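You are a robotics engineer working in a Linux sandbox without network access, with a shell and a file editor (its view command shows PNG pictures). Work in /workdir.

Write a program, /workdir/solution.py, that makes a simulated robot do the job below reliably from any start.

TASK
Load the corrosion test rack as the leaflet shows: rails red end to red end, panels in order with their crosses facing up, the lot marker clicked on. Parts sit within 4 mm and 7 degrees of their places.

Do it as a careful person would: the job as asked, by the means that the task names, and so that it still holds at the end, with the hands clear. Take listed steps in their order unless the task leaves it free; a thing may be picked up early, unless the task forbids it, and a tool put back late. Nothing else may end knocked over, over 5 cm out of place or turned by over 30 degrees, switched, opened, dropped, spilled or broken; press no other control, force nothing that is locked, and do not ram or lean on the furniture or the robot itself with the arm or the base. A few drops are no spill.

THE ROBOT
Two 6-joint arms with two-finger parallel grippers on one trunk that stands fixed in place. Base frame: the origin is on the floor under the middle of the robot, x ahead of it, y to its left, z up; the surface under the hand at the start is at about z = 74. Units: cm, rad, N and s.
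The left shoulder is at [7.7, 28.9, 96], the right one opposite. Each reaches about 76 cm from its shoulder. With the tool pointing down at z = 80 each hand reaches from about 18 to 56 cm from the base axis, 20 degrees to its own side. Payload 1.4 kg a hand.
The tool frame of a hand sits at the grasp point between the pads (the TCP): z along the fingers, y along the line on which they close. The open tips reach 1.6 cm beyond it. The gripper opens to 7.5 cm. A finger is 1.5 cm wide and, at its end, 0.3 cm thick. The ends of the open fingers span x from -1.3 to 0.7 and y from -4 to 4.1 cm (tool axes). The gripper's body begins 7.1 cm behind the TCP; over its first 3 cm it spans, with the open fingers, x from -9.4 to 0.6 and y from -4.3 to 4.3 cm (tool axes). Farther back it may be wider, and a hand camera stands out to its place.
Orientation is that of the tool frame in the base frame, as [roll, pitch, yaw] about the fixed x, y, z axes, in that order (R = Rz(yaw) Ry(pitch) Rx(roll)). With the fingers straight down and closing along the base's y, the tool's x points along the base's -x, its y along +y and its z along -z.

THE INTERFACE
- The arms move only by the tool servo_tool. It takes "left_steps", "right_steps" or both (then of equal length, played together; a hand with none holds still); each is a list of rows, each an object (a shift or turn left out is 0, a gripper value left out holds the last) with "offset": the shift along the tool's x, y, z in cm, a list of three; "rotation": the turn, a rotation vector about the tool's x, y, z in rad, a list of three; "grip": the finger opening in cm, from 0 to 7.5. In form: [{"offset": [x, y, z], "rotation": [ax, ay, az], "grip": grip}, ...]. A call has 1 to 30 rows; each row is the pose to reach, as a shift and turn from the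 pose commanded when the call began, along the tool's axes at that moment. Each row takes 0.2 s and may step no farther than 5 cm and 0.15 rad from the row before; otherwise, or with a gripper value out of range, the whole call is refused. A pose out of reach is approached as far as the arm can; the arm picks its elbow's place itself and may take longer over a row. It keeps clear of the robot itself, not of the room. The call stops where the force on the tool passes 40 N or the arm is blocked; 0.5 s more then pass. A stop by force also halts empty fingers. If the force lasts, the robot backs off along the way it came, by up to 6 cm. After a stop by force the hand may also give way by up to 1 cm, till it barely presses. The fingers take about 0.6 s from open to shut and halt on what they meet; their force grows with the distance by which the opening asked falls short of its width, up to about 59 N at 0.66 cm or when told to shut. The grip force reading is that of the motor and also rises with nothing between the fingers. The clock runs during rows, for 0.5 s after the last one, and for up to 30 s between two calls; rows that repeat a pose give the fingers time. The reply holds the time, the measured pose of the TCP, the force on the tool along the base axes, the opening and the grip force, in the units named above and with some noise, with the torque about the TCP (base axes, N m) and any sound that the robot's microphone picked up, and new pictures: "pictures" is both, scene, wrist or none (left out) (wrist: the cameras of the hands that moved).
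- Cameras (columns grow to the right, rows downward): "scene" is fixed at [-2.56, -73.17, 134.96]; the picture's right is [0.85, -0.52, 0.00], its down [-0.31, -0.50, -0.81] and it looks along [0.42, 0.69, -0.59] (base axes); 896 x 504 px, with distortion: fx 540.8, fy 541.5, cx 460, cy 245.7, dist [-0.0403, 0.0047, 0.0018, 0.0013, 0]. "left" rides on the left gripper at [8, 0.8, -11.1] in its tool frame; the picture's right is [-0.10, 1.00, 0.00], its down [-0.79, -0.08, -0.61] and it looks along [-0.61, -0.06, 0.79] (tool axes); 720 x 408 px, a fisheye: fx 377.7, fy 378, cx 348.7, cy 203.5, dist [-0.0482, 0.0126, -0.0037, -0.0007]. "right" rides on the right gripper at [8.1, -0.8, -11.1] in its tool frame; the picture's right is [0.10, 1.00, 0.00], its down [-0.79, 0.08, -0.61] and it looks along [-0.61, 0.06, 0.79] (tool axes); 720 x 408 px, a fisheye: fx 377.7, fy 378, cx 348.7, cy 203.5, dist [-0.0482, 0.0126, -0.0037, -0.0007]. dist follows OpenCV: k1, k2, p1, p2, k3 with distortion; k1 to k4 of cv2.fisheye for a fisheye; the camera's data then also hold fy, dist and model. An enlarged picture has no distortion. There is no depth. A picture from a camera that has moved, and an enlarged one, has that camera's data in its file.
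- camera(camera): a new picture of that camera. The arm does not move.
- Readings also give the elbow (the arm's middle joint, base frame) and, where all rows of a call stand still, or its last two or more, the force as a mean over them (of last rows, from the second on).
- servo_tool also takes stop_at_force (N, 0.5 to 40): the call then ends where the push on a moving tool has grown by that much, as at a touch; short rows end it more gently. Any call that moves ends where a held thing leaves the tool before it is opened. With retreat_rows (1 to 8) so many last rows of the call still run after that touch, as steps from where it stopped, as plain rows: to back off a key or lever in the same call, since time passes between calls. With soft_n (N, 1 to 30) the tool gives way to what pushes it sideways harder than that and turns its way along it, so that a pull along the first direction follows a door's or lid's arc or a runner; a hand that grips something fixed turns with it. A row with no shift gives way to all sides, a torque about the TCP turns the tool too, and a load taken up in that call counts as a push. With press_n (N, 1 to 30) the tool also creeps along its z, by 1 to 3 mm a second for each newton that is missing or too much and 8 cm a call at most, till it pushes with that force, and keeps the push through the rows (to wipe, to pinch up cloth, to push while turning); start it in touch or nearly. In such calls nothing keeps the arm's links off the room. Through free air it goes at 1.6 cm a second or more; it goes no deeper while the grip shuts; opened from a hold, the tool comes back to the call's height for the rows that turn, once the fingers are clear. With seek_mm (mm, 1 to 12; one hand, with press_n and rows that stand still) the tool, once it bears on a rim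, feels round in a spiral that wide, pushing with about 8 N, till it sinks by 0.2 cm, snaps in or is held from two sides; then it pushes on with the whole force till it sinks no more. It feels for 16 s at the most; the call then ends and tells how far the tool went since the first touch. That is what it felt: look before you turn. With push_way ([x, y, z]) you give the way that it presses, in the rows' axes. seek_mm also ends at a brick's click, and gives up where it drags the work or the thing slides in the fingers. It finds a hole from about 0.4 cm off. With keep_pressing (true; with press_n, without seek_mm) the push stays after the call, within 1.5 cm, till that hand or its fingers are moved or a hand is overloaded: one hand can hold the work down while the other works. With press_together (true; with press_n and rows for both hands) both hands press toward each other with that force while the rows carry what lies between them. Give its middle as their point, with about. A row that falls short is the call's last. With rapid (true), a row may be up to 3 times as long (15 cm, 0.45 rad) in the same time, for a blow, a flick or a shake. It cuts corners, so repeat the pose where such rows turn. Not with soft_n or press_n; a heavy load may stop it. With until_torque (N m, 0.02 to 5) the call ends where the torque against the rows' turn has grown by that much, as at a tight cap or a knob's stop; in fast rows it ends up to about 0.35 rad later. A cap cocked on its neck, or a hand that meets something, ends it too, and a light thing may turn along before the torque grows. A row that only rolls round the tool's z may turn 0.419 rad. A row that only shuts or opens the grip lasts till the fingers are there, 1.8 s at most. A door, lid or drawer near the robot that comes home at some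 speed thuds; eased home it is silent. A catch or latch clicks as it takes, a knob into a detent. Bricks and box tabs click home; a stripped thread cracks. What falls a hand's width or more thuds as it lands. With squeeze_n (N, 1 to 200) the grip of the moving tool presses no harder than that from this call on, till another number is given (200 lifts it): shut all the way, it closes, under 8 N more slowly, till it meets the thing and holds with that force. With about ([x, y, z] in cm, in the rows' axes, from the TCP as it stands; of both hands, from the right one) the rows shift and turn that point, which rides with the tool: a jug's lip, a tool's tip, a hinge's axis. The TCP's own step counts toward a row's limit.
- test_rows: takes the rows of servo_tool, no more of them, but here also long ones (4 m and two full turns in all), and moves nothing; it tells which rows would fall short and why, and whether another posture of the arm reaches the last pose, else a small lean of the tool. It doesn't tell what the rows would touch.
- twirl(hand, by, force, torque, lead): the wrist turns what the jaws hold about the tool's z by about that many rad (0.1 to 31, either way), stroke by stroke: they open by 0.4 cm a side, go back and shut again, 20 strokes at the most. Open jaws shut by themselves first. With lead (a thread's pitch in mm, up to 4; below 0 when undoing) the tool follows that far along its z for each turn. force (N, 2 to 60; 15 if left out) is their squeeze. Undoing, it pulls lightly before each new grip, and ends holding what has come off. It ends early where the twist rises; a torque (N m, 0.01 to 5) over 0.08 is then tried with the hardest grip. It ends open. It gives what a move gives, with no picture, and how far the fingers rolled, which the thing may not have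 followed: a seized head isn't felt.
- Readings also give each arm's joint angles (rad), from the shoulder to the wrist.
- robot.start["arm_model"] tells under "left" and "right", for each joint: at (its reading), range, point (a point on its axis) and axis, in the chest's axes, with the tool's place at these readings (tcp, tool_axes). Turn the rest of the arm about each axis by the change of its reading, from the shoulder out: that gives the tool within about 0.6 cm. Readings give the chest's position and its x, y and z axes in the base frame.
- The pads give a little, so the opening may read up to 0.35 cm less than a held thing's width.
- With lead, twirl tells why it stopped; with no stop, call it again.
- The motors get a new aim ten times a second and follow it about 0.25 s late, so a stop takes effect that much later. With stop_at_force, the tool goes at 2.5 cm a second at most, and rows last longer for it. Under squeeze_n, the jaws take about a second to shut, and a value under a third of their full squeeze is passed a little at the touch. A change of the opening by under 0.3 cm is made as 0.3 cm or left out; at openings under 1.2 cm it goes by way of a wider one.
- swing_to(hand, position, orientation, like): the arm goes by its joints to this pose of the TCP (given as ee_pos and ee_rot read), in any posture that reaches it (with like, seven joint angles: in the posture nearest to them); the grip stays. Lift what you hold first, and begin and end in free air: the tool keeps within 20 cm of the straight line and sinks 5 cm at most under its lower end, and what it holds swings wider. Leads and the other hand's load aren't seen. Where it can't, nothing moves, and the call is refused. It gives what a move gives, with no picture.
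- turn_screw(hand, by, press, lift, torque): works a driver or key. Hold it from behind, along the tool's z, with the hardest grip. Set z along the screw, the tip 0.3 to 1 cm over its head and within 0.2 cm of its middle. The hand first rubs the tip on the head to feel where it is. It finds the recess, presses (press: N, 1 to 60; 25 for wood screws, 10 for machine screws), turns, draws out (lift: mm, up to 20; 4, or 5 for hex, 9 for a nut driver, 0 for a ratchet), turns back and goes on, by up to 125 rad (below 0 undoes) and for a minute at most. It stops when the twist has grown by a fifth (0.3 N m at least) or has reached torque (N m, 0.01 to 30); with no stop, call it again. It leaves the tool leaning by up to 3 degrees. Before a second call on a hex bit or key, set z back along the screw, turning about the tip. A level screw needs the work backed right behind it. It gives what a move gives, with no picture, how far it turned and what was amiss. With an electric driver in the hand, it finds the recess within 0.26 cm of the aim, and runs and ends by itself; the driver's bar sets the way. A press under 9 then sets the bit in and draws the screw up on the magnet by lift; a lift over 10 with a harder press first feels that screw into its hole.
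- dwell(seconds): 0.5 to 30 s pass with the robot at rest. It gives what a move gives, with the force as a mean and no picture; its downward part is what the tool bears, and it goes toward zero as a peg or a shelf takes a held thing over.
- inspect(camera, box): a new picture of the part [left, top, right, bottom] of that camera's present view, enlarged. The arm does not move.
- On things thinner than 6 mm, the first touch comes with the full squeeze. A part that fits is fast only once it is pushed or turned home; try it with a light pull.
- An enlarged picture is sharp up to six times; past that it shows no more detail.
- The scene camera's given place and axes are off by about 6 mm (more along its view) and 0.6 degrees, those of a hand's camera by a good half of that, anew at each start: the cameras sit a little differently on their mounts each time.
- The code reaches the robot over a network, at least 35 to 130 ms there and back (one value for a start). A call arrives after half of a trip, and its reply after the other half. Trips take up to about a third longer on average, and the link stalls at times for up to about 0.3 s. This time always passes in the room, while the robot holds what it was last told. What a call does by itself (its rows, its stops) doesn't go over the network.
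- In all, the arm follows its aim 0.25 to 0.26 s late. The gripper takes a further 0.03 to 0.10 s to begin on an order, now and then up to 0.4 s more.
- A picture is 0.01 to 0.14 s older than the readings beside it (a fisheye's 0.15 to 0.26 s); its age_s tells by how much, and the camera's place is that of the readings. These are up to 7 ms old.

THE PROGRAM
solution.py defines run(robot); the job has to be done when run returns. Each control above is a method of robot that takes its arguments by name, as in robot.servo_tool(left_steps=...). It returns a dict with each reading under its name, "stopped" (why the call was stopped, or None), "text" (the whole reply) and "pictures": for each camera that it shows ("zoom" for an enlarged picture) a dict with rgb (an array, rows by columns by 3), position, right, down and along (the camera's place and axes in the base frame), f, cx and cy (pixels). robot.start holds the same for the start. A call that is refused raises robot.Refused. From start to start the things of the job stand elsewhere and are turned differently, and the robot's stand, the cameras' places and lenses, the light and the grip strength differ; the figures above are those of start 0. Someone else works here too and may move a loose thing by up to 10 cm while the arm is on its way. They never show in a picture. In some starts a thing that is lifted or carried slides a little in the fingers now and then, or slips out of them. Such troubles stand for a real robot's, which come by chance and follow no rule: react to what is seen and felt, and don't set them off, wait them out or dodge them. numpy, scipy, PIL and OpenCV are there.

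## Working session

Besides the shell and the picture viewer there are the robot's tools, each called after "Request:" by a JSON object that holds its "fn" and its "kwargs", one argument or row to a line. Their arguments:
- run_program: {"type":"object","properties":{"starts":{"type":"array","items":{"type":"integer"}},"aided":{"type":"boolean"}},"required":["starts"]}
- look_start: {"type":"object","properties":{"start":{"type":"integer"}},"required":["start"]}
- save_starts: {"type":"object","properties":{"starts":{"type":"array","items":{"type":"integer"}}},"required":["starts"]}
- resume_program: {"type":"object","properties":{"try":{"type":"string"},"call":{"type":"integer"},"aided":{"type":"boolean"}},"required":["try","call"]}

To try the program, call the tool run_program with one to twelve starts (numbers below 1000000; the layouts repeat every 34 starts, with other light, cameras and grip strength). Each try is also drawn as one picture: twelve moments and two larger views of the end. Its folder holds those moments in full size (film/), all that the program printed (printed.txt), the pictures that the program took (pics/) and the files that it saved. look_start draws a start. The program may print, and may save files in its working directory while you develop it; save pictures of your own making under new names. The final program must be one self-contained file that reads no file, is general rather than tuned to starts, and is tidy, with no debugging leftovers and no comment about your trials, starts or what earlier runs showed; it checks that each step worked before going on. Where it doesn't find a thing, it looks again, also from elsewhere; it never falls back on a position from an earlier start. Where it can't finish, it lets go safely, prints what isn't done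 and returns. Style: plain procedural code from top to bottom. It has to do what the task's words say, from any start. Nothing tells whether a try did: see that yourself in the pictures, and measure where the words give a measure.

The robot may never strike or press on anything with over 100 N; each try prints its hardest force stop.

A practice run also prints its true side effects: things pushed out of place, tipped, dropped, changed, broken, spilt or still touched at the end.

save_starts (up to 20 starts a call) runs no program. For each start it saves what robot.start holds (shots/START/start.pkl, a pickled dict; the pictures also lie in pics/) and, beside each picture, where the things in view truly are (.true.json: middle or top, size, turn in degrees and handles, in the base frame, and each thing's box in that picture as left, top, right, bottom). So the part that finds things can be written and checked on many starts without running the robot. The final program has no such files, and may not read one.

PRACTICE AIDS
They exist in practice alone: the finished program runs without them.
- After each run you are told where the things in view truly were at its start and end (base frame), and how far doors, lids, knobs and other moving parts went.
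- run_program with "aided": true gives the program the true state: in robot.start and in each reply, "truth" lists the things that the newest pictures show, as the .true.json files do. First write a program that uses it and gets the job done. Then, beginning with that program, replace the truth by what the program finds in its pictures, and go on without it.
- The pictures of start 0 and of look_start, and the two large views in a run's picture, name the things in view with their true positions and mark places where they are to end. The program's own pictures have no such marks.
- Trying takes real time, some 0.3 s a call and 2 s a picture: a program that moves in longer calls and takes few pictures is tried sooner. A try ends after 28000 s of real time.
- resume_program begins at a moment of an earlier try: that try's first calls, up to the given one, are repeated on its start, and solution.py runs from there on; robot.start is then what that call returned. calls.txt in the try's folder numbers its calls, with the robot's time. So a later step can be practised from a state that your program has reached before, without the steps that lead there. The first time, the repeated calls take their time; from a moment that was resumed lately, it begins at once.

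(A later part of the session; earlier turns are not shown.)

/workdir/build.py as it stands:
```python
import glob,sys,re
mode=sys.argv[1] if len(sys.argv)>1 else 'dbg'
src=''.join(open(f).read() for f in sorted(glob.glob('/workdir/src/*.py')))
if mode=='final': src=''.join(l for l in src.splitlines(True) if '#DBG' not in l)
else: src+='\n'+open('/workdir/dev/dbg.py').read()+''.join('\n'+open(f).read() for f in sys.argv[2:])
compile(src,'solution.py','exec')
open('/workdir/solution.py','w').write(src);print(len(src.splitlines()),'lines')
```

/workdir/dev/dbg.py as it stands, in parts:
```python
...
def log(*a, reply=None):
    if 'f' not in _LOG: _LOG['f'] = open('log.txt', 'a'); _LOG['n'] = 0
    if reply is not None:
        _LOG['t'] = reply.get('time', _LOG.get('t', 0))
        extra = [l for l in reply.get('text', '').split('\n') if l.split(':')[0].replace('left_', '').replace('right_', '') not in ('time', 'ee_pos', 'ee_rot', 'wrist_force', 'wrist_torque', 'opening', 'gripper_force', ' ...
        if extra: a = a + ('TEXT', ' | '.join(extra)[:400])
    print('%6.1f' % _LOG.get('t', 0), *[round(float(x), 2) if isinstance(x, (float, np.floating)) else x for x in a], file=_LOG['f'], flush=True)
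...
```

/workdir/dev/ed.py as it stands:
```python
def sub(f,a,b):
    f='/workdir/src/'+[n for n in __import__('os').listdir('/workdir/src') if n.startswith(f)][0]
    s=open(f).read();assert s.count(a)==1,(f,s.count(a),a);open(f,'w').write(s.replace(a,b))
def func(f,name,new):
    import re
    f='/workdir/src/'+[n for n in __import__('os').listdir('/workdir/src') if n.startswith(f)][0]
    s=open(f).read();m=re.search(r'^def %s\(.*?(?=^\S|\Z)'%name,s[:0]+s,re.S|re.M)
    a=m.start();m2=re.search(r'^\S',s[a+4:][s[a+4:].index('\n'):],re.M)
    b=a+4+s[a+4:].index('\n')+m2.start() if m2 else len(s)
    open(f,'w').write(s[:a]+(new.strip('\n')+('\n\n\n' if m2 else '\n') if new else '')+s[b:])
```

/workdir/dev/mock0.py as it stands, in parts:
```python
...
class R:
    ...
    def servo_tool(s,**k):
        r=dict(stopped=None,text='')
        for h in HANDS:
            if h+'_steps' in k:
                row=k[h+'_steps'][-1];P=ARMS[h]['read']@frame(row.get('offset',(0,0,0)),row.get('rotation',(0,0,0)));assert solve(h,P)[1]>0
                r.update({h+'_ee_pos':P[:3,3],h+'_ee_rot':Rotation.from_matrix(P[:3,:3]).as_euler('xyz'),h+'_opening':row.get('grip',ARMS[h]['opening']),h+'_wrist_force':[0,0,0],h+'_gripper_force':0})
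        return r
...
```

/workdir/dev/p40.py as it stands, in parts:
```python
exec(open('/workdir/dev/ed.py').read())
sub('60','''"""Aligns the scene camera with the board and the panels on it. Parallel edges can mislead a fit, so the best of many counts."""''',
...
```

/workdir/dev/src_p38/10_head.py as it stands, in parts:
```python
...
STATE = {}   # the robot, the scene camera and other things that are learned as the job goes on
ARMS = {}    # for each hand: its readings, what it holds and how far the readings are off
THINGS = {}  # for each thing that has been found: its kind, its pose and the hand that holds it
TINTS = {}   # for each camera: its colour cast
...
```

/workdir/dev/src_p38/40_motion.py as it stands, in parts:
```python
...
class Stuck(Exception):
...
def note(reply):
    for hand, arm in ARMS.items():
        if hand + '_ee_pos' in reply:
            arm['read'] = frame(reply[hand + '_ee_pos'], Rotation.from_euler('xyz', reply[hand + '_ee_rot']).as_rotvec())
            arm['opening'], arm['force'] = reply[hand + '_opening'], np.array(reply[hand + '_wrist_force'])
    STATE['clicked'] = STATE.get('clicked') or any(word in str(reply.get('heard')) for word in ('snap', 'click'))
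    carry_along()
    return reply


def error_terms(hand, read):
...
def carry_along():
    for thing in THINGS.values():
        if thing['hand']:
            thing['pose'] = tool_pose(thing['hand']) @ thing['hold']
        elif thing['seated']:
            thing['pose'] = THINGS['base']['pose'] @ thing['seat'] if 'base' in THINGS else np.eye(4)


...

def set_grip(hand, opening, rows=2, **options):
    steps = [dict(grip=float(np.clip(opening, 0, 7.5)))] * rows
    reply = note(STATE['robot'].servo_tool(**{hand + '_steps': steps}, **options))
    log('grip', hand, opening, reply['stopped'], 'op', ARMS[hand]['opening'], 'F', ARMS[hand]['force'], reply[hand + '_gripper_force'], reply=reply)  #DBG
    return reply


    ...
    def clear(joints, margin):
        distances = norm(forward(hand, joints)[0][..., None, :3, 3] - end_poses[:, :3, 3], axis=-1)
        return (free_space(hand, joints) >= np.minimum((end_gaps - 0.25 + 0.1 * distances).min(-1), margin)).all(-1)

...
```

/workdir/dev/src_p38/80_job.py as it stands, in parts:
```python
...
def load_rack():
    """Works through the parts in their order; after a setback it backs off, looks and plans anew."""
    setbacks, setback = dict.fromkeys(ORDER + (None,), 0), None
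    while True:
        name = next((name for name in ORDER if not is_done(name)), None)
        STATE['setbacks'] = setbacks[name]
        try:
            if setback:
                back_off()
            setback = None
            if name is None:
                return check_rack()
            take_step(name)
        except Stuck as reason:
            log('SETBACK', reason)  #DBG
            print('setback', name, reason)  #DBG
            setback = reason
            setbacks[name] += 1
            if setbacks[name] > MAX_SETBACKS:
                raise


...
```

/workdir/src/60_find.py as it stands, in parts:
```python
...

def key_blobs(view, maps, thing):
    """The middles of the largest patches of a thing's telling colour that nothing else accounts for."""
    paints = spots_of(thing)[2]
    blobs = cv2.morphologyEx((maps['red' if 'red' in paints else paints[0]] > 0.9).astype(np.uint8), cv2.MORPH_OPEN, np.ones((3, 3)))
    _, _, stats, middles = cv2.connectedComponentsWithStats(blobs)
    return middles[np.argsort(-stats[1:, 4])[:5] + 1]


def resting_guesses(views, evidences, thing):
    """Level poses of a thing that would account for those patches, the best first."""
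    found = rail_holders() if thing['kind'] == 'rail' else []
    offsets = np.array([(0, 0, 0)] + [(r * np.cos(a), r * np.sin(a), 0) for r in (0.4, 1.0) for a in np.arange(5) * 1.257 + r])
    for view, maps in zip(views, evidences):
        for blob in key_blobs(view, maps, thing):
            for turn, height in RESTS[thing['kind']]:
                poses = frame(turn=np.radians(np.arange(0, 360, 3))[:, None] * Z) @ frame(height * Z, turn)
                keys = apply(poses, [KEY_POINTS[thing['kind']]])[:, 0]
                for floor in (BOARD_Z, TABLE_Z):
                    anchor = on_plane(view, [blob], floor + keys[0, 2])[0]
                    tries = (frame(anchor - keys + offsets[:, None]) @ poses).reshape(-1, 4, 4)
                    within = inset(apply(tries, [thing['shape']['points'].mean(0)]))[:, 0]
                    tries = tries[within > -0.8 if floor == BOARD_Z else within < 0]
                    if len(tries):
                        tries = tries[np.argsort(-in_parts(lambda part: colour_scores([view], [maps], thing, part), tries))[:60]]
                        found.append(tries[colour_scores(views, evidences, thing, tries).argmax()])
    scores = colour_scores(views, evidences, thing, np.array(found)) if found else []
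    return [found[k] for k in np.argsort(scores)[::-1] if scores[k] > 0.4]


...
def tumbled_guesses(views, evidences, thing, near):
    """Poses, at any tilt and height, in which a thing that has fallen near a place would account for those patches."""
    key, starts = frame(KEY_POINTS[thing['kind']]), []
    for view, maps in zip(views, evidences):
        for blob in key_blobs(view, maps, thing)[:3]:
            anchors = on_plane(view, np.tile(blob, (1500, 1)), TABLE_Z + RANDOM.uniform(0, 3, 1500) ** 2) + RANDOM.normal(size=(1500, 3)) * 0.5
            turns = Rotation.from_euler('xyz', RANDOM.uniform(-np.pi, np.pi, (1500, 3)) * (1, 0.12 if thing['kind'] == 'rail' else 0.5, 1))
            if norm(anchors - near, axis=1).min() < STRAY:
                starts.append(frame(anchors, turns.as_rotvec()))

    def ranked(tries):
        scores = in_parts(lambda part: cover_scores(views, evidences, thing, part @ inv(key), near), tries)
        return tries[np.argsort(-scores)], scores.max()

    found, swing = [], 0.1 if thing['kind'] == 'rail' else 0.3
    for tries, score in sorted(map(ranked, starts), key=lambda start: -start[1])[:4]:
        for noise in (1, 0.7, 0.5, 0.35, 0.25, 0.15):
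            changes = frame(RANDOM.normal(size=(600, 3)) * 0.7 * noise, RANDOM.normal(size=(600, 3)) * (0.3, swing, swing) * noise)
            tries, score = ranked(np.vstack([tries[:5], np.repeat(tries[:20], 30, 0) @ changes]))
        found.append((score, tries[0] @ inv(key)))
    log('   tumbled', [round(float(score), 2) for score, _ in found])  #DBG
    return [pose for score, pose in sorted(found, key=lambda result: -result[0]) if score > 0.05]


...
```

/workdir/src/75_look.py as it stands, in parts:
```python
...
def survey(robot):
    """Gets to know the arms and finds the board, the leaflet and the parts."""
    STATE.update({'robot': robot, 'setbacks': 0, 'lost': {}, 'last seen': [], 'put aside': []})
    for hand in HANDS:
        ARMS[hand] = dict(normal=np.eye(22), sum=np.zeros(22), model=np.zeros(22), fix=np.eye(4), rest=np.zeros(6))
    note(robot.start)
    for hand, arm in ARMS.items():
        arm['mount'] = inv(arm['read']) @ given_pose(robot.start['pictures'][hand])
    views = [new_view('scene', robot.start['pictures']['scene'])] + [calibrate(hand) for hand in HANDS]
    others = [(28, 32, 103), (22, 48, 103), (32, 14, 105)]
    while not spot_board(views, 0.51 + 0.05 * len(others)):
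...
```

```bash
cd /workdir && cp -r src dev/src_p40 && cat > dev/p41.py <<'E'
exec(open('/workdir/dev/ed.py').read())
sub('60',"def key_blobs(view, maps, thing):","def key_blobs(maps, thing):")
sub('60',"for blob in key_blobs(view, maps, thing):","for blob in key_blobs(maps, thing):")
sub('60',"key_blobs(view, maps, thing)[:3]","key_blobs(maps, thing)[:3]")
func('40','set_grip','''
def set_grip(hand, opening, rows=2):
    note(STATE['robot'].servo_tool(**{hand + '_steps': [dict(grip=float(np.clip(opening, 0, 7.5)))] * rows}))
    log('grip', hand, opening, 'op', ARMS[hand]['opening'], 'F', ARMS[hand]['force'], reply=STATE['reply'])  #DBG
''')
sub('40',"    carry_along()\n    return reply\n","    carry_along()\n    STATE['reply'] = reply  #DBG\n    return reply\n")
sub('80',"        except Stuck as reason:\n            log('SETBACK'","        except (Stuck, STATE['robot'].Refused) as reason:\n            log('SETBACK'")
sub('80',"        except Stuck as reason:\n            print('The %s hand","        except (Stuck, STATE['robot'].Refused) as reason:\n            print('The %s hand")
sub('80',"    except Stuck as reason:\n        print('Stopped","    except (Stuck, robot.Refused) as reason:\n        print('Stopped")
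sub('75',"    STATE.update({'robot': robot,","    for memory in (STATE, ARMS, THINGS, TINTS):\n        memory.clear()\n    STATE.update({'robot': robot,")
E
python3 dev/p41.py && cat dev/dbg.py | head -40 && grep -n "def follow" -A32 src/40_motion.py | grep DBG; cat src/50_vision.py | grep -v '#DBG'
```

```text
import pickle as _pk, time as _tm
np.set_printoptions(precision=2, suppress=True, linewidth=200)
_LOG = {}
def log(*a, reply=None):
    if 'f' not in _LOG: _LOG['f'] = open('log.txt', 'a'); _LOG['n'] = 0
    if reply is not None:
        _LOG['t'] = reply.get('time', _LOG.get('t', 0))
        extra = [l for l in reply.get('text', '').split('\n') if l.split(':')[0].replace('left_', '').replace('right_', '') not in ('time', 'ee_pos', 'ee_rot', 'wrist_force', 'wrist_torque', 'opening', 'gripper_force', 'joint angles', 'elbow', 'chest position', 'chest axes', 'mean force', '') and 'joints allow' not in l]
        if extra: a = a + ('TEXT', ' | '.join(extra)[:400])
    print('%6.1f' % _LOG.get('t', 0), *[round(float(x), 2) if isinstance(x, (float, np.floating)) else x for x in a], file=_LOG['f'], flush=True)
def snap(tag, view):
    _LOG['n'] = _LOG.get('n', 0) + 1
    im = view['rgb'][:, :, ::-1].copy()
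    st = RANDOM.bit_generator.state
    for movers, col in (([t for t in THINGS.values() if not t['hand']], (0, 255, 0)), ([t for t in THINGS.values() if t['hand']], (255, 0, 255))):
        if movers:
            for u in project(view, visible_edges(view, movers)[0]): cv2.circle(im, (int(u[0] * 16 + .5), int(u[1] * 16 + .5)), 8, col, -1, cv2.LINE_AA, 4)
    cv2.imwrite('s%03d.jpg' % _LOG['n'], im)
    strip = lambda d: {k: v for k, v in d.items() if k not in ('shape', 'smooth', 'maps', 'colours', 'robot', 'rgb')}
    _pk.dump(dict(arms=ARMS, state={k: (strip(v) if k == 'scene' else v) for k, v in STATE.items() if k != 'robot'}, things={n: strip(t) for n, t in THINGS.items()}, view=strip(view), png=cv2.imencode('.png', view['rgb'])[1]), open('s%03d.pkl' % _LOG['n'], 'wb'))
    log(' snap', _LOG['n'], tag, view['camera'], 'cpu', _tm.process_time(), 'wall', _tm.time() - _LOG.setdefault('w', _tm.time()))
def report():
    for n, t in THINGS.items(): log('THING', n, middle_of(t), turn_of(t['pose']) * 57.3, t['sure'], t['votes'])
def accuracy(name):
    T = _LOG.get('truth')
    if not T or 'base' not in THINGS or name == 'base': return
    t = THINGS[name]
    mid = lambda t: apply(t['pose'], [(t['shape']['points'].min(0) + t['shape']['points'].max(0)) / 2])[0]
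    key = 'rail' if name in RAILS else name + ' ' if name in PANELS else name
    c = [np.array(x['centre']) for x in T if key in x['name'] and 'plug' not in x['name'] and 'lead' not in x['name']]
    b = [np.array(x['centre']) for x in T if 'rack base' in x['name']]
    if c and b:
        c = min(c, key=lambda p: norm(p - mid(t)))
        err = (mid(t) - mid(THINGS['base']) - 0.05 * Z) - (c - b[0])
        log('  ACC', name, err, 'tool', err @ tool_pose(t['hand'])[:3, :3], 'baseerr', mid(THINGS['base']) - b[0])
class _Robot:
    def __init__(self, r): self._r = r; self.start = r.start; self.Refused = r.Refused
    def __getattr__(self, k):
        def call(**a):
            r = getattr(self._r, k)(**a)
121-        log('  servo', hand, len(rows), 'F', arm['force'], 'op', arm['opening'], 'lag', change_of(part[-1], arm['read']) * [1, 1, 1, 57, 57, 57], reply=reply)  #DBG


# ---------------------------------------------------------------- fitting the model to pictures

def given_pose(picture):
    left, _, right = np.linalg.svd(np.array([picture['right'], picture['down'], picture['along']]).T)
    pose = frame(picture['position'])
    pose[:3, :3] = left @ right
    return pose


def robot_bodies():
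    """The robot as it hides things from a camera."""
    bodies = [dict(name='robot', shape=shape('chest'), pose=np.eye(4), camera='')]
    for hand in HANDS:
        tool, opening = tool_pose(hand), ARMS[hand]['opening']
        bodies.append(dict(name=hand + ' fingers', shape=shape('fingers', round(opening, 2)), pose=tool, camera=hand))
        bodies.append(dict(name='robot', shape=shape('palm', round(opening, 1)), pose=tool, camera=hand))
        joints = [arm_axis(hand) - 10 * Z, *forward(hand, solve(hand, tool)[0])[1][:4], apply(tool, [(-TOOL_OFFSET, 0, -12)])[0]]
        for a, b, length, radius in zip(joints, joints[1:], (10, 26, 25, 7, 5), (5, 5, 4.5, 4.5, 3.5)):
            way = unit(b - a)
            pose = from_axes(unit(np.cross(way, (1, 2, 3))), way, a)
            bodies.append(dict(name='robot', shape=shape('link', length, radius), pose=pose, camera=hand))
    return bodies


def make_view(camera, picture, pose):
    rgb = np.ascontiguousarray(picture['rgb'])
    zoomed = not picture.get('model')
    return dict(camera=camera, rgb=rgb, smooth=cv2.GaussianBlur(rgb.astype(np.float32), (0, 0), 0.7), size=np.array(rgb.shape[1::-1]),
                focal=np.array([picture['f'], picture.get('fy', picture['f'])]),
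                centre=np.array([picture['cx'], picture['cy']]) - 0.5 * zoomed,
                dist=np.zeros(5) if zoomed else np.array(picture['dist'], float),
                fisheye=picture.get('model') == 'fisheye', pose=pose, given=given_pose(picture), robot=robot_bodies(), maps={}, located=False)


def project(view, points):
    """The pixels of points; those that the lens cannot show land far outside the picture."""
    x, y, z = np.moveaxis((points - view['pose'][:3, 3]) @ view['pose'][:3, :3], -1, 0)
    k, radius = view['dist'], np.maximum(np.hypot(x, y), 1e-9)
    angle = np.arctan2(radius, z)
    if view['fisheye']:
        scale = angle * np.polyval([*k[::-1], 1], angle ** 2) / radius
        x, y = x * scale, y * scale
    else:
        x, y = x / np.maximum(z, 1e-3), y / np.maximum(z, 1e-3)
        r2 = x * x + y * y
        scale = np.polyval([k[4], k[1], k[0], 1], r2)
        x, y = x * scale + 2 * k[2] * x * y + k[3] * (r2 + 2 * x * x), y * scale + k[2] * (r2 + 2 * y * y) + 2 * k[3] * x * y
    pixels = np.stack([x, y], -1) * view['focal'] + view['centre']
    pixels[angle > (0.9 if k.any() and not view['fisheye'] else 1.3)] = -1e4
    return pixels


def rays_of(view, pixels):
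    flat = (np.asarray(pixels, float) - view['centre']) / view['focal']
    undistort = cv2.fisheye.undistortPoints if view['fisheye'] else cv2.undistortPoints
    flat = undistort(flat.reshape(-1, 1, 2), np.eye(3), view['dist'])[:, 0]
    return unit(np.column_stack([flat, np.ones(len(flat))])) @ view['pose'][:3, :3].T


def inside(view, pixels, rim=3):
    return ((pixels > rim) & (pixels < view['size'] - 1 - rim)).all(-1)


def sample(image, pixels):
    columns = np.clip(np.rint(pixels[..., 0]), 0, image.shape[1] - 1).astype(int)
    return image[np.clip(np.rint(pixels[..., 1]), 0, image.shape[0] - 1).astype(int), columns]


def cast(origin, rays, bodies):
    """For each ray the first hit: its depth, the normal and paint there, and the number of the body."""
    depth, normal = np.full(len(rays), 1e9), np.zeros((len(rays), 3))
    paint, owner = np.full(len(rays), '', 'U6'), np.full(len(rays), -1)
    for number, body in enumerate(bodies):
        turn = body['pose'][:3, :3]
        start, ways = (origin - body['pose'][:3, 3]) @ turn, rays @ turn
        for solid in body['shape']['solids']:
            middle, planes = solid['middle'] - start, solid['planes']
            along = ways @ middle
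            near = np.nonzero((middle @ middle - along * along < solid['radius'] ** 2) & (along > -solid['radius']))[0]
            if len(near):
                slope = ways[near] @ planes[:, :3].T
                cross = -(planes[:, 3] + planes[:, :3] @ start) / np.where(np.abs(slope) < 1e-9, 1e-9, slope)
                entry = np.where(slope <= -1e-9, cross, -1e9)
                face, entry = entry.argmax(1), entry.max(1)
                hit = (entry < np.where(slope > -1e-9, cross, 1e9).min(1)) & (entry > 0) & (entry < depth[near])
                near = near[hit]
                depth[near], normal[near], paint[near], owner[near] = entry[hit], planes[face[hit], :3] @ turn.T, solid['paint'], number
    return depth, normal, paint, owner


def scene_of(view, movers=()):
    """All bodies in a view, beginning with the movers."""
    names = [body['name'] for body in movers]
    return list(movers) + [body for body in list(THINGS.values()) + view['robot'] if body['name'] not in names]


def visible_edges(view, movers):
    """Points on the movers' edges that show in a view, the edges' normals in the picture, and their owners."""
    origin, bodies, focal = view['pose'][:3, 3], scene_of(view, movers), view['focal'][0]
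    points = np.vstack([apply(body['pose'], body['shape']['points']) for body in movers])
    ways = np.vstack([body['shape']['ways'] @ body['pose'][:3, :3].T for body in movers])
    owners = np.concatenate([np.full(len(body['shape']['points']), k) for k, body in enumerate(movers)])
    rays, depth = unit(points - origin), norm(points - origin, axis=1)
    aside = np.cross(rays, ways)
    keep = np.nonzero(inside(view, project(view, points)) & (norm(aside, axis=1) > 0.15))[0]
    if len(keep) > 2500:
        keep = keep[RANDOM.uniform(size=len(keep)) < np.maximum(focal / depth[keep] / 15, 2500 / len(keep))]
    keep = keep[cast(origin, rays[keep], bodies)[0] > depth[keep] - 0.03]
    a, b = (cast(origin, unit(rays[keep] + s * unit(aside[keep]) / focal), bodies) for s in (1.5, -1.5))
    differs = (a[2] != b[2]) | ((a[1] * b[1]).sum(1) < 0.85) | (np.abs(a[0] - b[0]) > 0.5 + depth[keep] * 15 / focal)
    keep = keep[differs & (np.minimum(a[0], b[0]) > depth[keep] * (1 - 8 / focal) - 0.1)]
    along = unit(project(view, points[keep] + 0.01 * ways[keep]) - project(view, points[keep]))
    return points[keep], along[:, ::-1] * [-1, 1], owners[keep]


def edge_map(view, blur):
    """How near each pixel is to an edge, for twelve directions of the edge's normal."""
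    if blur not in view['maps']:
        light = np.log(cv2.GaussianBlur(view['smooth'], (0, 0), max(0.5, blur / 4)) + 40)
        gx, gy = cv2.Sobel(light, cv2.CV_32F, 1, 0) / 8, cv2.Sobel(light, cv2.CV_32F, 0, 1) / 8
        xx, xy, yy = (np.einsum('ijk,ijk->ij', a, b) for a, b in ((gx, gx), (gx, gy), (gy, gy)))
        shrink, layers = max(1, int(blur // 2)), []
        if shrink > 2:
            xx, xy, yy = (cv2.resize(a, None, fx=0.5, fy=0.5, interpolation=cv2.INTER_AREA) for a in (xx, xy, yy))
        for angle in np.arange(12) * np.pi / 12:
            across = (xx + yy) / 2 + (xx - yy) * float(np.cos(2 * angle) / 2) + xy * float(np.sin(2 * angle))
            edge = np.maximum(np.sqrt(np.abs(across)) - 2.5 * np.sqrt(np.abs(xx + yy - across)), 0) ** 2
            edge = cv2.resize(edge / (edge + 0.0004), (view['size'] // shrink).tolist(), interpolation=cv2.INTER_AREA)
            layers.append(cv2.convertScaleAbs(cv2.GaussianBlur(edge, (0, 0), blur / shrink), alpha=255))
        view['maps'][blur] = np.array(layers)
    return view['maps'][blur]


def edge_score(view, blur, pixels, normals):
    layers = edge_map(view, blur)
    limit = np.array(layers.shape[:0:-1], np.float32)
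    cells = np.clip((pixels + 0.5) * (limit / view['size']).astype(np.float32), 0, limit - 1).astype(np.int16)
    return layers[np.rint(np.arctan2(normals[..., 1], normals[..., 0]) * 12 / np.pi).astype(int) % 12, cells[..., 1], cells[..., 0]]


def edge_peaks(view, pixels, normals, reach):
    """Along each normal: where the picture's edges lie, and how clear they are."""
    steps, profile = np.arange(-reach - 2, reach + 3), 0
    for aside in range(-2, 3):
        spots = ((pixels + aside * normals[:, ::-1] * [-1, 1])[:, None] + steps[:, None] * normals[:, None]).astype(np.float32)
        profile = profile + cv2.remap(view['smooth'], spots, None, cv2.INTER_LINEAR, borderMode=cv2.BORDER_REPLICATE) / 5
    slope = norm(profile[:, 2:] - profile[:, :-2], axis=2)
    before, here, after = slope[:, :-2], slope[:, 1:-1], slope[:, 2:]
    contrast, peak = (here / (profile[:, 2:-2].mean(2) + 40)) ** 2, (here > before) & (here >= after)
    places = steps[2:-2] + peak * 0.5 * (before - after) / np.minimum(before - 2 * here + after, -1e-6)
    return places, peak * contrast / (contrast + 0.0036)


def washed_out(view, pixels):
    """Which pixels lie where the picture is too bright to show anything."""
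    if 'white' not in view['maps']:
        view['maps']['white'] = cv2.erode(view['smooth'].min(-1), np.ones((3, 3))) > 243
    return sample(view['maps']['white'], pixels)


def pixel_motion(view, points, pivot):
    """The pixels of points, and how they move with a shift and a turn about the pivot."""
    pixels = project(view, points)
    by_shift = np.stack([(project(view, points + 1e-3 * axis) - pixels) / 1e-3 for axis in (X, Y, Z)], -1)
    return pixels, np.concatenate([by_shift, np.cross((points - pivot)[:, None], by_shift)], -1)


def about(pivot, change):
    return moved(frame(pivot), change) @ frame(-pivot)


def coarse_search(view, points, normals, pivot, doubt):
    """The likeliest change within the doubt, from random tries on ever sharper edge maps."""
    some = RANDOM.permutation(len(points))[:400]
    pixels, motion = (values.astype(np.float32) for values in pixel_motion(view, points[some], pivot))
    across = np.einsum('ni,nij->nj', normals[some], motion)
    spread = np.sqrt(np.einsum('ni,ij,nj->n', across, doubt, across).mean())
    tries = RANDOM.multivariate_normal(np.zeros(6), doubt, int(np.clip(250 * spread, 500, 5000)))
    tries[0] = 0
    for blur in (12, 8, 5, 3, 2):
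        if blur < max(0.8 * spread, 2.5):
            scores = in_parts(lambda part: edge_score(view, blur, pixels + np.tensordot(part, motion, (1, 2)), normals[some]).mean(1),
                              tries.astype(np.float32))
            best = tries[np.argsort(-scores * (1 - 0.004 * np.einsum('ni,ij,nj->n', tries, inv(doubt), tries)))[:40]]
            near = inv(across.T @ across / len(some) / (0.35 * blur) ** 2 + 4 * inv(doubt))
            tries = np.vstack([best, np.repeat(best, 40, 0) + RANDOM.multivariate_normal(np.zeros(6), (near + near.T) / 2, 1600)])
    return tries[0]


def settle(seen, count, pivot, doubt, change):
    """Draws a change to the nearest edges. Gives it with the edges found for each of the movers, and the doubt that is left."""
    for width in (3, 2, 1.4, 1):
        terms = []
        for view, points, normals, owners in seen:
            pixels, motion = pixel_motion(view, apply(about(pivot, change), points), pivot + change[:3])
            reach = width * (1 if view['dist'].any() else np.sqrt(width))
            terms.append((np.einsum('ni,nij->nj', normals, motion), *edge_peaks(view, pixels, normals, int(3 * reach + 1)), reach, owners))
        step = np.zeros(6)
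        for _ in range(4):
            normal, found = 15 * inv(doubt), np.zeros(count)
            pull = -normal @ change
            for across, places, clarity, reach, owners in terms:
                match = clarity * np.exp(-0.5 * ((places - (across @ step)[:, None]) / reach) ** 2)
                total = match.sum(1)
                normal = normal + across.T * (total / (total + 0.2)) @ across
                pull = pull + across.T @ ((match * places).sum(1) / (total + 0.2))
                found += np.bincount(owners, match.max(1), count)
            step = np.linalg.solve(normal, pull)
        change = change + step
    return change, found, 15 * inv(normal)


def fit(views, movers, pivot, doubt):
    """The motion that lays the movers' edges on those in the views.

    Also gives, for each mover, the share of its edges that were found and how many points showed,
    and the doubt (a covariance of shift and turn about the pivot) that is left."""
    seen = [(view, *visible_edges(view, movers)) for view in views]
    seen = [entry for entry in seen if len(entry[1]) > 5]
    if not seen:
        return np.eye(4), np.zeros(len(movers)), np.zeros(len(movers)), doubt
    leads = sorted({0, int(np.argmax([len(entry[1]) for entry in seen]))})
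    results = [settle(seen, len(movers), pivot, doubt, coarse_search(*seen[lead][:3], pivot, doubt)) for lead in leads]
    change, found, left = max(results, key=lambda result: result[1].sum())
    motion = about(pivot, change)
    counts = sum(np.bincount(owners, 1 - 0.8 * washed_out(view, project(view, apply(motion, points))), len(movers))
                 for view, points, _, owners in seen)
    return motion, np.minimum(found / np.maximum(counts, 1), 1), counts, left


def doubt_of(shifts, turns, axes=np.eye(4)):
    """A covariance of shift and turn, from deviations along the axes of a pose."""
    turn = np.kron(np.eye(2), axes[:3, :3])
    return turn @ np.diag(np.concatenate([shifts * np.ones(3), turns * np.ones(3)]) ** 2) @ turn.T
```

```bash
cd /workdir && python3 build.py dbg
```

```text
2482 lines
```

Request:
{"fn": "run_program", "kwargs": {
  "starts": [342,343,344,345,346,347,348,349]
}}

```text
start 342: the program ran to its end; ended at 787 s after 487 calls; force stops 0; side effects: none; picture: runs/048_start342/film.png
truly, at the start (base frame, cm): panel rack base middle [42.2, -19.2, 77.4], turned -89.0 degrees; slotted rail middle [32.7, -19.3, 76.7], turned -89.0 degrees; slotted rail middle [51.7, -19.2, 76.7], turned 91.0 degrees; zinc plated test panel middle [43.5, -46.2, 78.9], turned -179.0 degrees; copper plated test panel middle [50.0, -0.2, 78.9], turned 1.0 degrees; black oxide test panel middle [50.4, -38.2, 78.9], turned -179.0 degrees; blue painted test panel middle [43.0, 7.8, 78.9], turned -179.0 degrees; yellow painted test panel middle [36.4, -38.3, 78.9], turned 1.0 degrees; green painted test panel middle [36.0, -0.3, 78.9], turned -179.0 degrees; lot marker middle [28.5, -39.3, 76.1], turned 97.0 degrees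; corrosion test kit board middle [40.2, -19.3, 75.3], turned -89.0 degrees; red banana plug middle [50.2, 19.5, 74.6], turned -90.0 degrees; red banana plug middle [50.2, 23.5, 74.6], turned -90.0 degrees; yellow banana plug middle [50.2, 28.0, 74.6], turned -90.0 degrees; leaflet middle [71.0, -10.9, 87.3], turned -85.0 degrees; black banana plug middle [50.2, -57.5, 74.6], turned -90.0 degrees
truly, at the end (base frame, cm): panel rack base middle [42.2, -19.1, 77.4], turned -90.0 degrees; slotted rail middle [40.7, -19.1, 78.2], turned -90.0 degrees; slotted rail middle [43.7, -19.1, 78.2], turned -90.0 degrees; zinc plated test panel middle [42.2, -10.9, 81.5], turned -90.0 degrees; copper plated test panel middle [42.2, -13.8, 81.5], turned -90.0 degrees; black oxide test panel middle [42.3, -16.7, 81.5], turned -90.0 degrees; blue painted test panel middle [42.5, -19.6, 81.5], turned -90.0 degrees; yellow painted test panel middle [42.3, -22.5, 81.5], turned -90.0 degrees; green painted test panel middle [42.3, -25.4, 81.5], turned -90.0 degrees; lot marker middle [42.3, -30.5, 79.9], turned -113.0 degrees; yellow banana plug middle [50.2, 32.0, 74.6], turned -90.0 degrees
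setback first rail the first rail or the base has shifted

start 343: the program ran to its end; ended at 892 s after 563 calls; force stops 0; side effects: none; picture: runs/048_start343/film.png
truly, at the start (base frame, cm): panel rack base middle [36.5, -7.1, 77.4], turned 89.0 degrees; slotted rail middle [41.9, -15.0, 76.7], turned -89.0 degrees; slotted rail middle [60.9, -14.7, 76.7], turned 91.0 degrees; zinc plated test panel middle [52.8, -41.8, 78.9], turned -179.0 degrees; copper plated test panel middle [59.2, 4.3, 78.9], turned 1.0 degrees; black oxide test panel middle [59.7, -33.7, 78.9], turned -179.0 degrees; blue painted test panel middle [52.1, 12.2, 78.9], turned -179.0 degrees; yellow painted test panel middle [45.7, -33.9, 78.9], turned 1.0 degrees; green painted test panel middle [45.2, 4.1, 78.9], turned -179.0 degrees; lot marker middle [44.0, -39.5, 76.1], turned -134.0 degrees; black banana plug middle [60.2, -52.5, 74.6], turned -90.0 degrees; black banana plug middle [60.2, -56.5, 74.6], turned -90.0 degrees; corrosion test kit board middle [49.4, -14.9, 75.3], turned -89.0 degrees; green banana plug middle [60.2, -61.0, 74.6], turned -90.0 degrees
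truly, at the end (base frame, cm): panel rack base middle [36.7, -7.0, 77.4], turned 89.0 degrees; slotted rail middle [35.2, -6.9, 78.2], turned 89.0 degrees; slotted rail middle [38.2, -7.0, 78.2], turned 89.0 degrees; zinc plated test panel middle [36.5, -15.2, 81.5], turned 89.0 degrees; copper plated test panel middle [36.7, -12.3, 81.5], turned 89.0 degrees; black oxide test panel middle [36.8, -9.4, 81.5], turned 89.0 degrees; blue painted test panel middle [36.8, -6.5, 81.5], turned 89.0 degrees; yellow painted test panel middle [36.8, -3.6, 81.5], turned 89.0 degrees; green painted test panel middle [36.9, -0.7, 81.5], turned 89.0 degrees; lot marker middle [37.0, 4.4, 79.9], turned -166.0 degrees
setback copper the copper or the base has shifted

start 344: the program ran to its end; ended at 772 s after 483 calls; force stops 0; side effects: none; picture: runs/048_start344/film.png
truly, at the start (base frame, cm): panel rack base middle [36.7, -19.0, 77.4], turned -90.0 degrees; slotted rail middle [27.2, -19.0, 76.7], turned -90.0 degrees; slotted rail middle [46.2, -19.0, 76.7], turned 90.0 degrees; zinc plated test panel middle [37.8, -46.0, 78.9], turned -180.0 degrees; copper plated test panel middle [44.6, 0.0, 78.9], turned 0.0 degrees; black oxide test panel middle [44.8, -38.0, 78.9], turned -180.0 degrees; blue painted test panel middle [37.6, 8.0, 78.9], turned -180.0 degrees; yellow painted test panel middle [30.8, -38.0, 78.9], turned 0.0 degrees; green painted test panel middle [30.6, 0.0, 78.9], turned -180.0 degrees; lot marker middle [25.0, -45.2, 76.1], turned 155.0 degrees; corrosion test kit board middle [34.7, -19.0, 75.3], turned -90.0 degrees; red banana plug middle [45.2, 19.5, 74.6], turned -90.0 degrees; red banana plug middle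 [45.2, 23.5, 74.6], turned -90.0 degrees; yellow banana plug middle [45.2, 28.0, 74.6], turned -90.0 degrees; leaflet middle [65.3, -17.3, 87.3], turned -82.0 degrees; yellow banana plug middle [45.2, 32.0, 74.6], turned -90.0 degrees
truly, at the end (base frame, cm): panel rack base middle [36.7, -18.9, 77.4], turned -90.0 degrees; slotted rail middle [38.2, -19.0, 78.2], turned -90.0 degrees; slotted rail middle [35.2, -19.0, 78.2], turned -90.0 degrees; zinc plated test panel middle [36.6, -10.8, 81.5], turned -90.0 degrees; copper plated test panel middle [36.7, -13.7, 81.5], turned -90.0 degrees; black oxide test panel middle [36.7, -16.6, 81.5], turned -90.0 degrees; blue painted test panel middle [36.8, -19.5, 81.5], turned -90.0 degrees; yellow painted test panel middle [36.7, -22.4, 81.5], turned -90.0 degrees; green painted test panel middle [36.8, -25.3, 81.5], turned -90.0 degrees; lot marker middle [36.7, -30.3, 79.9], turned -94.0 degrees; yellow banana plug middle [45.2, 32.0, 74.6], turned -90.0 degrees; yellow banana plug middle [45.2, 28.0, 74.6], turned -90.0 degrees

start 345: the program ran to its end; ended at 814 s after 528 calls; force stops 0; side effects: none; picture: runs/048_start345/film.png
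truly, at the start (base frame, cm): panel rack base middle [42.2, -8.7, 77.4], turned -89.0 degrees; slotted rail middle [35.6, -10.8, 76.7], turned 95.0 degrees; slotted rail middle [51.7, -8.4, 76.7], turned 91.0 degrees; zinc plated test panel middle [43.9, -35.6, 78.9], turned -179.0 degrees; copper plated test panel middle [49.8, 10.5, 78.9], turned 1.0 degrees; black oxide test panel middle [50.7, -27.5, 78.9], turned -179.0 degrees; blue painted test panel middle [42.6, 18.4, 78.9], turned -179.0 degrees; yellow painted test panel middle [36.7, -27.8, 78.9], turned 1.0 degrees; green painted test panel middle [35.8, 10.2, 78.9], turned -179.0 degrees; lot marker middle [29.5, -34.6, 76.1], turned -53.0 degrees; corrosion test kit board middle [40.2, -8.7, 75.3], turned -89.0 degrees; red banana plug middle [50.2, 29.5, 74.6], turned -90.0 degrees; red banana plug middle [50.2, 33.5, 74.6], turned -90.0 degrees; yellow banana plug middle [50.2, 38.0, 74.6], turned -90.0 degrees; yellow banana plug middle [50.2, 42.0, 74.6], turned -90.0 degrees; leaflet middle [71.7, -14.6, 87.3], turned -91.0 degrees
truly, at the end (base frame, cm): panel rack base middle [42.4, -8.8, 77.4], turned -88.0 degrees; slotted rail middle [43.9, -8.8, 78.2], turned -88.0 degrees; slotted rail middle [40.9, -8.9, 78.2], turned -88.0 degrees; zinc plated test panel middle [42.2, -0.6, 81.5], turned -88.0 degrees; copper plated test panel middle [42.4, -3.5, 81.5], turned -88.0 degrees; black oxide test panel middle [42.3, -6.4, 81.5], turned -88.0 degrees; blue painted test panel middle [42.4, -9.3, 81.5], turned -88.0 degrees; yellow painted test panel middle [42.5, -12.2, 81.5], turned -88.0 degrees; green painted test panel middle [42.7, -15.1, 81.5], turned -88.0 degrees; lot marker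 middle [42.7, -20.2, 79.9], turned -133.0 degrees; yellow banana plug middle [50.2, 42.0, 74.6], turned -90.0 degrees; yellow banana plug middle [50.2, 38.0, 74.6], turned -90.0 degrees; red banana plug middle [50.2, 33.5, 74.6], turned -90.0 degrees
setback second rail the second rail does not sit right

start 346: the program ran to its end; ended at 770 s after 503 calls; force stops 0; side effects: none; picture: runs/048_start346/film.png
truly, at the start (base frame, cm): panel rack base middle [46.6, -13.3, 77.4], turned -91.0 degrees; slotted rail middle [37.1, -13.2, 76.7], turned -91.0 degrees; slotted rail middle [56.1, -13.4, 76.7], turned 89.0 degrees; zinc plated test panel middle [47.3, -40.3, 78.9], turned 179.0 degrees; copper plated test panel middle [54.9, 5.6, 78.9], turned -1.0 degrees; black oxide test panel middle [54.4, -32.4, 78.9], turned 179.0 degrees; blue painted test panel middle [48.0, 13.7, 78.9], turned 179.0 degrees; yellow painted test panel middle [40.4, -32.2, 78.9], turned -1.0 degrees; green painted test panel middle [40.9, 5.8, 78.9], turned 179.0 degrees; lot marker middle [26.0, -22.9, 74.9], turned -149.0 degrees; corrosion test kit board middle [44.6, -13.2, 75.3], turned -91.0 degrees; red banana plug middle [55.2, 24.5, 74.6], turned -90.0 degrees; red banana plug middle [55.2, 28.5, 74.6], turned -90.0 degrees; yellow banana plug middle [55.2, 33.0, 74.6], turned -90.0 degrees; yellow banana plug middle [55.2, 37.0, 74.6], turned -90.0 degrees
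truly, at the end (base frame, cm): panel rack base middle [46.6, -13.3, 77.4], turned -91.0 degrees; slotted rail middle [48.1, -13.4, 78.2], turned -91.0 degrees; slotted rail middle [45.1, -13.3, 78.2], turned -91.0 degrees; zinc plated test panel middle [46.7, -5.1, 81.5], turned -91.0 degrees; copper plated test panel middle [46.8, -8.0, 81.5], turned -91.0 degrees; black oxide test panel middle [46.8, -10.9, 81.5], turned -91.0 degrees; blue painted test panel middle [46.7, -13.8, 81.5], turned -91.0 degrees; yellow painted test panel middle [46.7, -16.7, 81.5], turned -91.0 degrees; green painted test panel middle [46.5, -19.6, 81.5], turned -91.0 degrees; lot marker middle [46.5, -24.7, 79.9], turned -27.0 degrees

start 347: the program ran to its end; ended at 765 s after 484 calls; force stops 0; side effects: none; picture: runs/048_start347/film.png
truly, at the start (base frame, cm): panel rack base middle [39.8, -24.0, 77.4], turned -92.0 degrees; slotted rail middle [27.9, -18.7, 76.7], turned -91.0 degrees; slotted rail middle [49.8, -18.9, 76.7], turned 91.0 degrees; zinc plated test panel middle [37.9, -45.9, 78.9], turned 179.0 degrees; copper plated test panel middle [45.8, -0.1, 78.9], turned -1.0 degrees; black oxide test panel middle [45.1, -38.1, 78.9], turned 179.0 degrees; blue painted test panel middle [39.0, 8.1, 78.9], turned 179.0 degrees; yellow painted test panel middle [31.1, -37.8, 78.9], turned -1.0 degrees; green painted test panel middle [31.8, 0.2, 78.9], turned 179.0 degrees; lot marker middle [24.4, -45.7, 76.1], turned -124.0 degrees; corrosion test kit board middle [35.4, -18.9, 75.3], turned -91.0 degrees; red banana plug middle [45.2, 19.5, 74.6], turned -90.0 degrees; red banana plug middle [45.2, 23.5, 74.6], turned -90.0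 degrees; yellow banana plug middle [45.2, 28.0, 74.6], turned -90.0 degrees; leaflet middle [65.4, -9.8, 87.3], turned -94.0 degrees; yellow banana plug middle [45.2, 32.0, 74.6], turned -90.0 degrees
truly, at the end (base frame, cm): panel rack base middle [39.9, -24.0, 77.4], turned -91.0 degrees; slotted rail middle [41.4, -24.1, 78.2], turned -91.0 degrees; slotted rail middle [38.3, -24.0, 78.2], turned -91.0 degrees; zinc plated test panel middle [40.2, -15.8, 81.5], turned -91.0 degrees; copper plated test panel middle [40.1, -18.7, 81.5], turned -91.0 degrees; black oxide test panel middle [40.0, -21.6, 81.5], turned -91.0 degrees; blue painted test panel middle [40.1, -24.5, 81.5], turned -91.0 degrees; yellow painted test panel middle [39.8, -27.4, 81.5], turned -91.0 degrees; green painted test panel middle [39.7, -30.3, 81.5], turned -91.0 degrees; lot marker middle [39.6, -35.4, 79.9], turned -118.0 degrees; black banana plug middle [45.2, -57.5, 74.6], turned -90.0 degrees; black banana plug middle [45.2, -61.5, 74.6], turned -90.0 degrees; green banana plug middle [45.2, -66.0, 74.6], turned -90.0 degrees; green banana plug middle [45.2, -70.0, 74.6], turned -90.0 degrees; yellow banana plug middle [45.2, 32.0, 74.6], turned -90.0 degrees; yellow banana plug middle [45.2, 28.0, 74.6], turned -90.0 degrees

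start 348: the program ran to its end; ended at 730 s after 483 calls; force stops 0; side effects: none; picture: runs/048_start348/film.png
truly, at the start (base frame, cm): panel rack base middle [49.2, -17.5, 77.4], turned -95.0 degrees; slotted rail middle [37.3, -19.0, 76.7], turned -89.0 degrees; slotted rail middle [56.3, -18.8, 76.7], turned 91.0 degrees; zinc plated test panel middle [48.2, -45.9, 78.9], turned -179.0 degrees; copper plated test panel middle [54.6, 0.2, 78.9], turned 1.0 degrees; black oxide test panel middle [55.1, -37.8, 78.9], turned -179.0 degrees; blue painted test panel middle [47.4, 8.1, 78.9], turned -179.0 degrees; yellow painted test panel middle [41.1, -38.0, 78.9], turned 1.0 degrees; green painted test panel middle [40.6, 0.0, 78.9], turned -179.0 degrees; lot marker middle [41.1, -44.7, 76.1], turned 55.0 degrees; corrosion test kit board middle [44.8, -18.9, 75.3], turned -89.0 degrees; yellow banana plug middle [55.2, 32.0, 74.6], turned -90.0 degrees; yellow banana plug middle [55.2, 28.0, 74.6], turned -90.0 degrees; red banana plug middle [55.2, 23.5, 74.6], turned -90.0 degrees; red banana plug middle [55.2, 19.5, 74.6], turned -90.0 degrees
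truly, at the end (base frame, cm): panel rack base middle [49.2, -17.5, 77.4], turned -95.0 degrees; slotted rail middle [50.7, -17.7, 78.2], turned -95.0 degrees; slotted rail middle [47.7, -17.4, 78.2], turned -95.0 degrees; zinc plated test panel middle [49.9, -9.4, 81.5], turned -95.0 degrees; copper plated test panel middle [49.6, -12.2, 81.5], turned -95.0 degrees; black oxide test panel middle [49.3, -15.1, 81.5], turned -95.0 degrees; blue painted test panel middle [49.3, -18.0, 81.5], turned -95.0 degrees; yellow painted test panel middle [49.0, -20.9, 81.5], turned -95.0 degrees; green painted test panel middle [48.7, -23.8, 81.5], turned -95.0 degrees; lot marker middle [48.3, -28.9, 79.9], turned 121.0 degrees; black banana plug middle [55.2, -57.5, 74.6], turned -90.0 degrees; black banana plug middle [55.2, -61.5, 74.6], turned -90.0 degrees; green banana plug middle [55.2, -66.0, 74.6], turned -90.0 degrees
setback marker the marker is not where it was

start 349: the program ran to its end; ended at 902 s after 562 calls; force stops 0; side effects: none; picture: runs/048_start349/film.png
truly, at the start (base frame, cm): panel rack base middle [42.5, -13.8, 77.4], turned -92.0 degrees; slotted rail middle [33.0, -13.5, 76.7], turned -92.0 degrees; slotted rail middle [54.7, -9.5, 76.7], turned -87.0 degrees; zinc plated test panel middle [42.6, -40.9, 78.9], turned 178.0 degrees; copper plated test panel middle [51.1, 4.9, 78.9], turned -2.0 degrees; black oxide test panel middle [49.9, -33.1, 78.9], turned 178.0 degrees; blue painted test panel middle [44.3, 13.1, 78.9], turned 178.0 degrees; yellow painted test panel middle [35.9, -32.6, 78.9], turned -2.0 degrees; green painted test panel middle [37.1, 5.3, 78.9], turned 178.0 degrees; lot marker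 middle [26.0, -47.0, 76.1], turned -74.0 degrees; corrosion test kit board middle [40.5, -13.8, 75.3], turned -92.0 degrees; red banana plug middle [50.2, 24.5, 74.6], turned -90.0 degrees; red banana plug middle [50.2, 28.5, 74.6], turned -90.0 degrees; yellow banana plug middle [50.2, 33.0, 74.6], turned -90.0 degrees; leaflet middle [71.1, -10.6, 87.3], turned -94.0 degrees
truly, at the end (base frame, cm): panel rack base middle [42.5, -13.9, 77.4], turned -92.0 degrees; slotted rail middle [41.0, -13.8, 78.2], turned -92.0 degrees; slotted rail middle [44.0, -13.9, 78.2], turned -92.0 degrees; zinc plated test panel middle [42.9, -5.7, 81.5], turned -92.0 degrees; copper plated test panel middle [42.9, -8.6, 81.5], turned -92.0 degrees; black oxide test panel middle [42.5, -11.5, 81.5], turned -92.0 degrees; blue painted test panel middle [42.5, -14.4, 81.5], turned -92.0 degrees; yellow painted test panel middle [42.4, -17.3, 81.5], turned -92.0 degrees; green painted test panel middle [42.3, -20.2, 81.5], turned -92.0 degrees; lot marker middle [42.1, -25.3, 79.9], turned -119.0 degrees; yellow banana plug middle [50.2, 37.0, 74.6], turned -90.0 degrees; yellow banana plug middle [50.2, 33.0, 74.6], turned -90.0 degrees
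setback copper the copper is not where it was
```

```bash
cd /workdir && grep -c "DBG" solution.py && for s in 342 343 345 348 349; do echo "== $s"; ./ev 048 $s 7 | cut -c1-170; done
```

```text
35
== 342
  stage 0 [0.08 0.01 2.48] [-0.17 -1.28 -0.36] error 0.11
87.3 s10r
97.6 s11l
97.6 s12lz
  match first rail edges 0.64 0.71 90.0 [ 0.02 0. -0. -0.04 0.05 0.02]
  match first rail edges 0.79 0.82 393.0 [-0.01 -0.01 -0.46 -1.53 -0. 0.01]
  hold first rail [-0.03 -0. 0.02 -0.05 6.51 -0.03] there [True, True] 2
  SETBACK the first rail or the base has shifted 

== 343
  stage 0 [-0.24 0.33 2.88] [ 0.97 0.49 -0.18] error 0.42
321.4 s52l
325.4 s53r
325.4 s54rz
  match copper edges 0.71 0.8 55.0 [-0.01 -0.02 -0.01 -0.1 0.01 0.06]
  match copper edges 0.52 0.7 82.0 [ 0.05 0.41 -1.11 0.03 -0.22 -0.11]
  hold copper [ 0.76 -0.02 0.52 -0.03 -0.57 -0.08] there [True, True] 2
  SETBACK the copper or the base has shifted 

== 345
  match second rail edges 0.73 0.74 82.0 [ 0.01 -0. -0. -0.03 0. -0.07]
  hold second rail [ 0.15 -0. -0.08 -0.02 2.75 0.07] there [True] 1
  inserted [0.01 0. 0.03] [-0.15 0.07 0.17]
210.7 s30r
210.7 s31sz
  match second rail edges 0.56 0.68 442.0 [ 0.06 -0.6 0.45 -1.54 -0.86 0.33]
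  seat check second rail True [ 0.04 -0.55 0.45] 1.76 spread 0.1 2
  SETBACK the second rail does not sit right 

== 348
  match green edges 0.73 0.73 134.0 [-0.01 -0.03 -0.06 -0.28 0.32 0.33]
  seat check green True [ 0. -0.01 -0.06] 0.34 spread 0.23 1
  STEP marker pick right 0.7 1.8 [ 0.72 0. -0.69 -0.58 0. 0.71]
620.8 s118r
  match marker edges 0.03 0.04 104.0 [ 0.06 0.02 0. 0. 0. -0.74]
620.8 s119sz
  match marker edges 0.0 0.0 0.0 [ 0. 0. 0. 0. -0. -0.]
  SETBACK the marker is not where it was 

== 349
  match copper edges 0.85 0.85 65.0 [-0. 0.01 0. -0. -0. 0. ]
255.6 s45r
  match copper edges 0.78 0.8 87.0 [-0.04 0.01 0. 0. -0.03 0.88]
262.5 s46r
  match copper edges 0.86 0.9 61.0 [ 0. 0.01 0. -0. -0.02 0.08]
  closing copper [-0.13 0.1 0.02 -0.44 -0.48 -0.05]
  servo right 10 F [-2.4 -0.5 -1.5] op 0.0 lag [ 0.17 -0.07 -0.27 -0.04 -0.12 -0.17] TEXT stopped in row 11 (right hand): the held thing left the tool; the commanded pose
  SETBACK the copper is not where it was 
```

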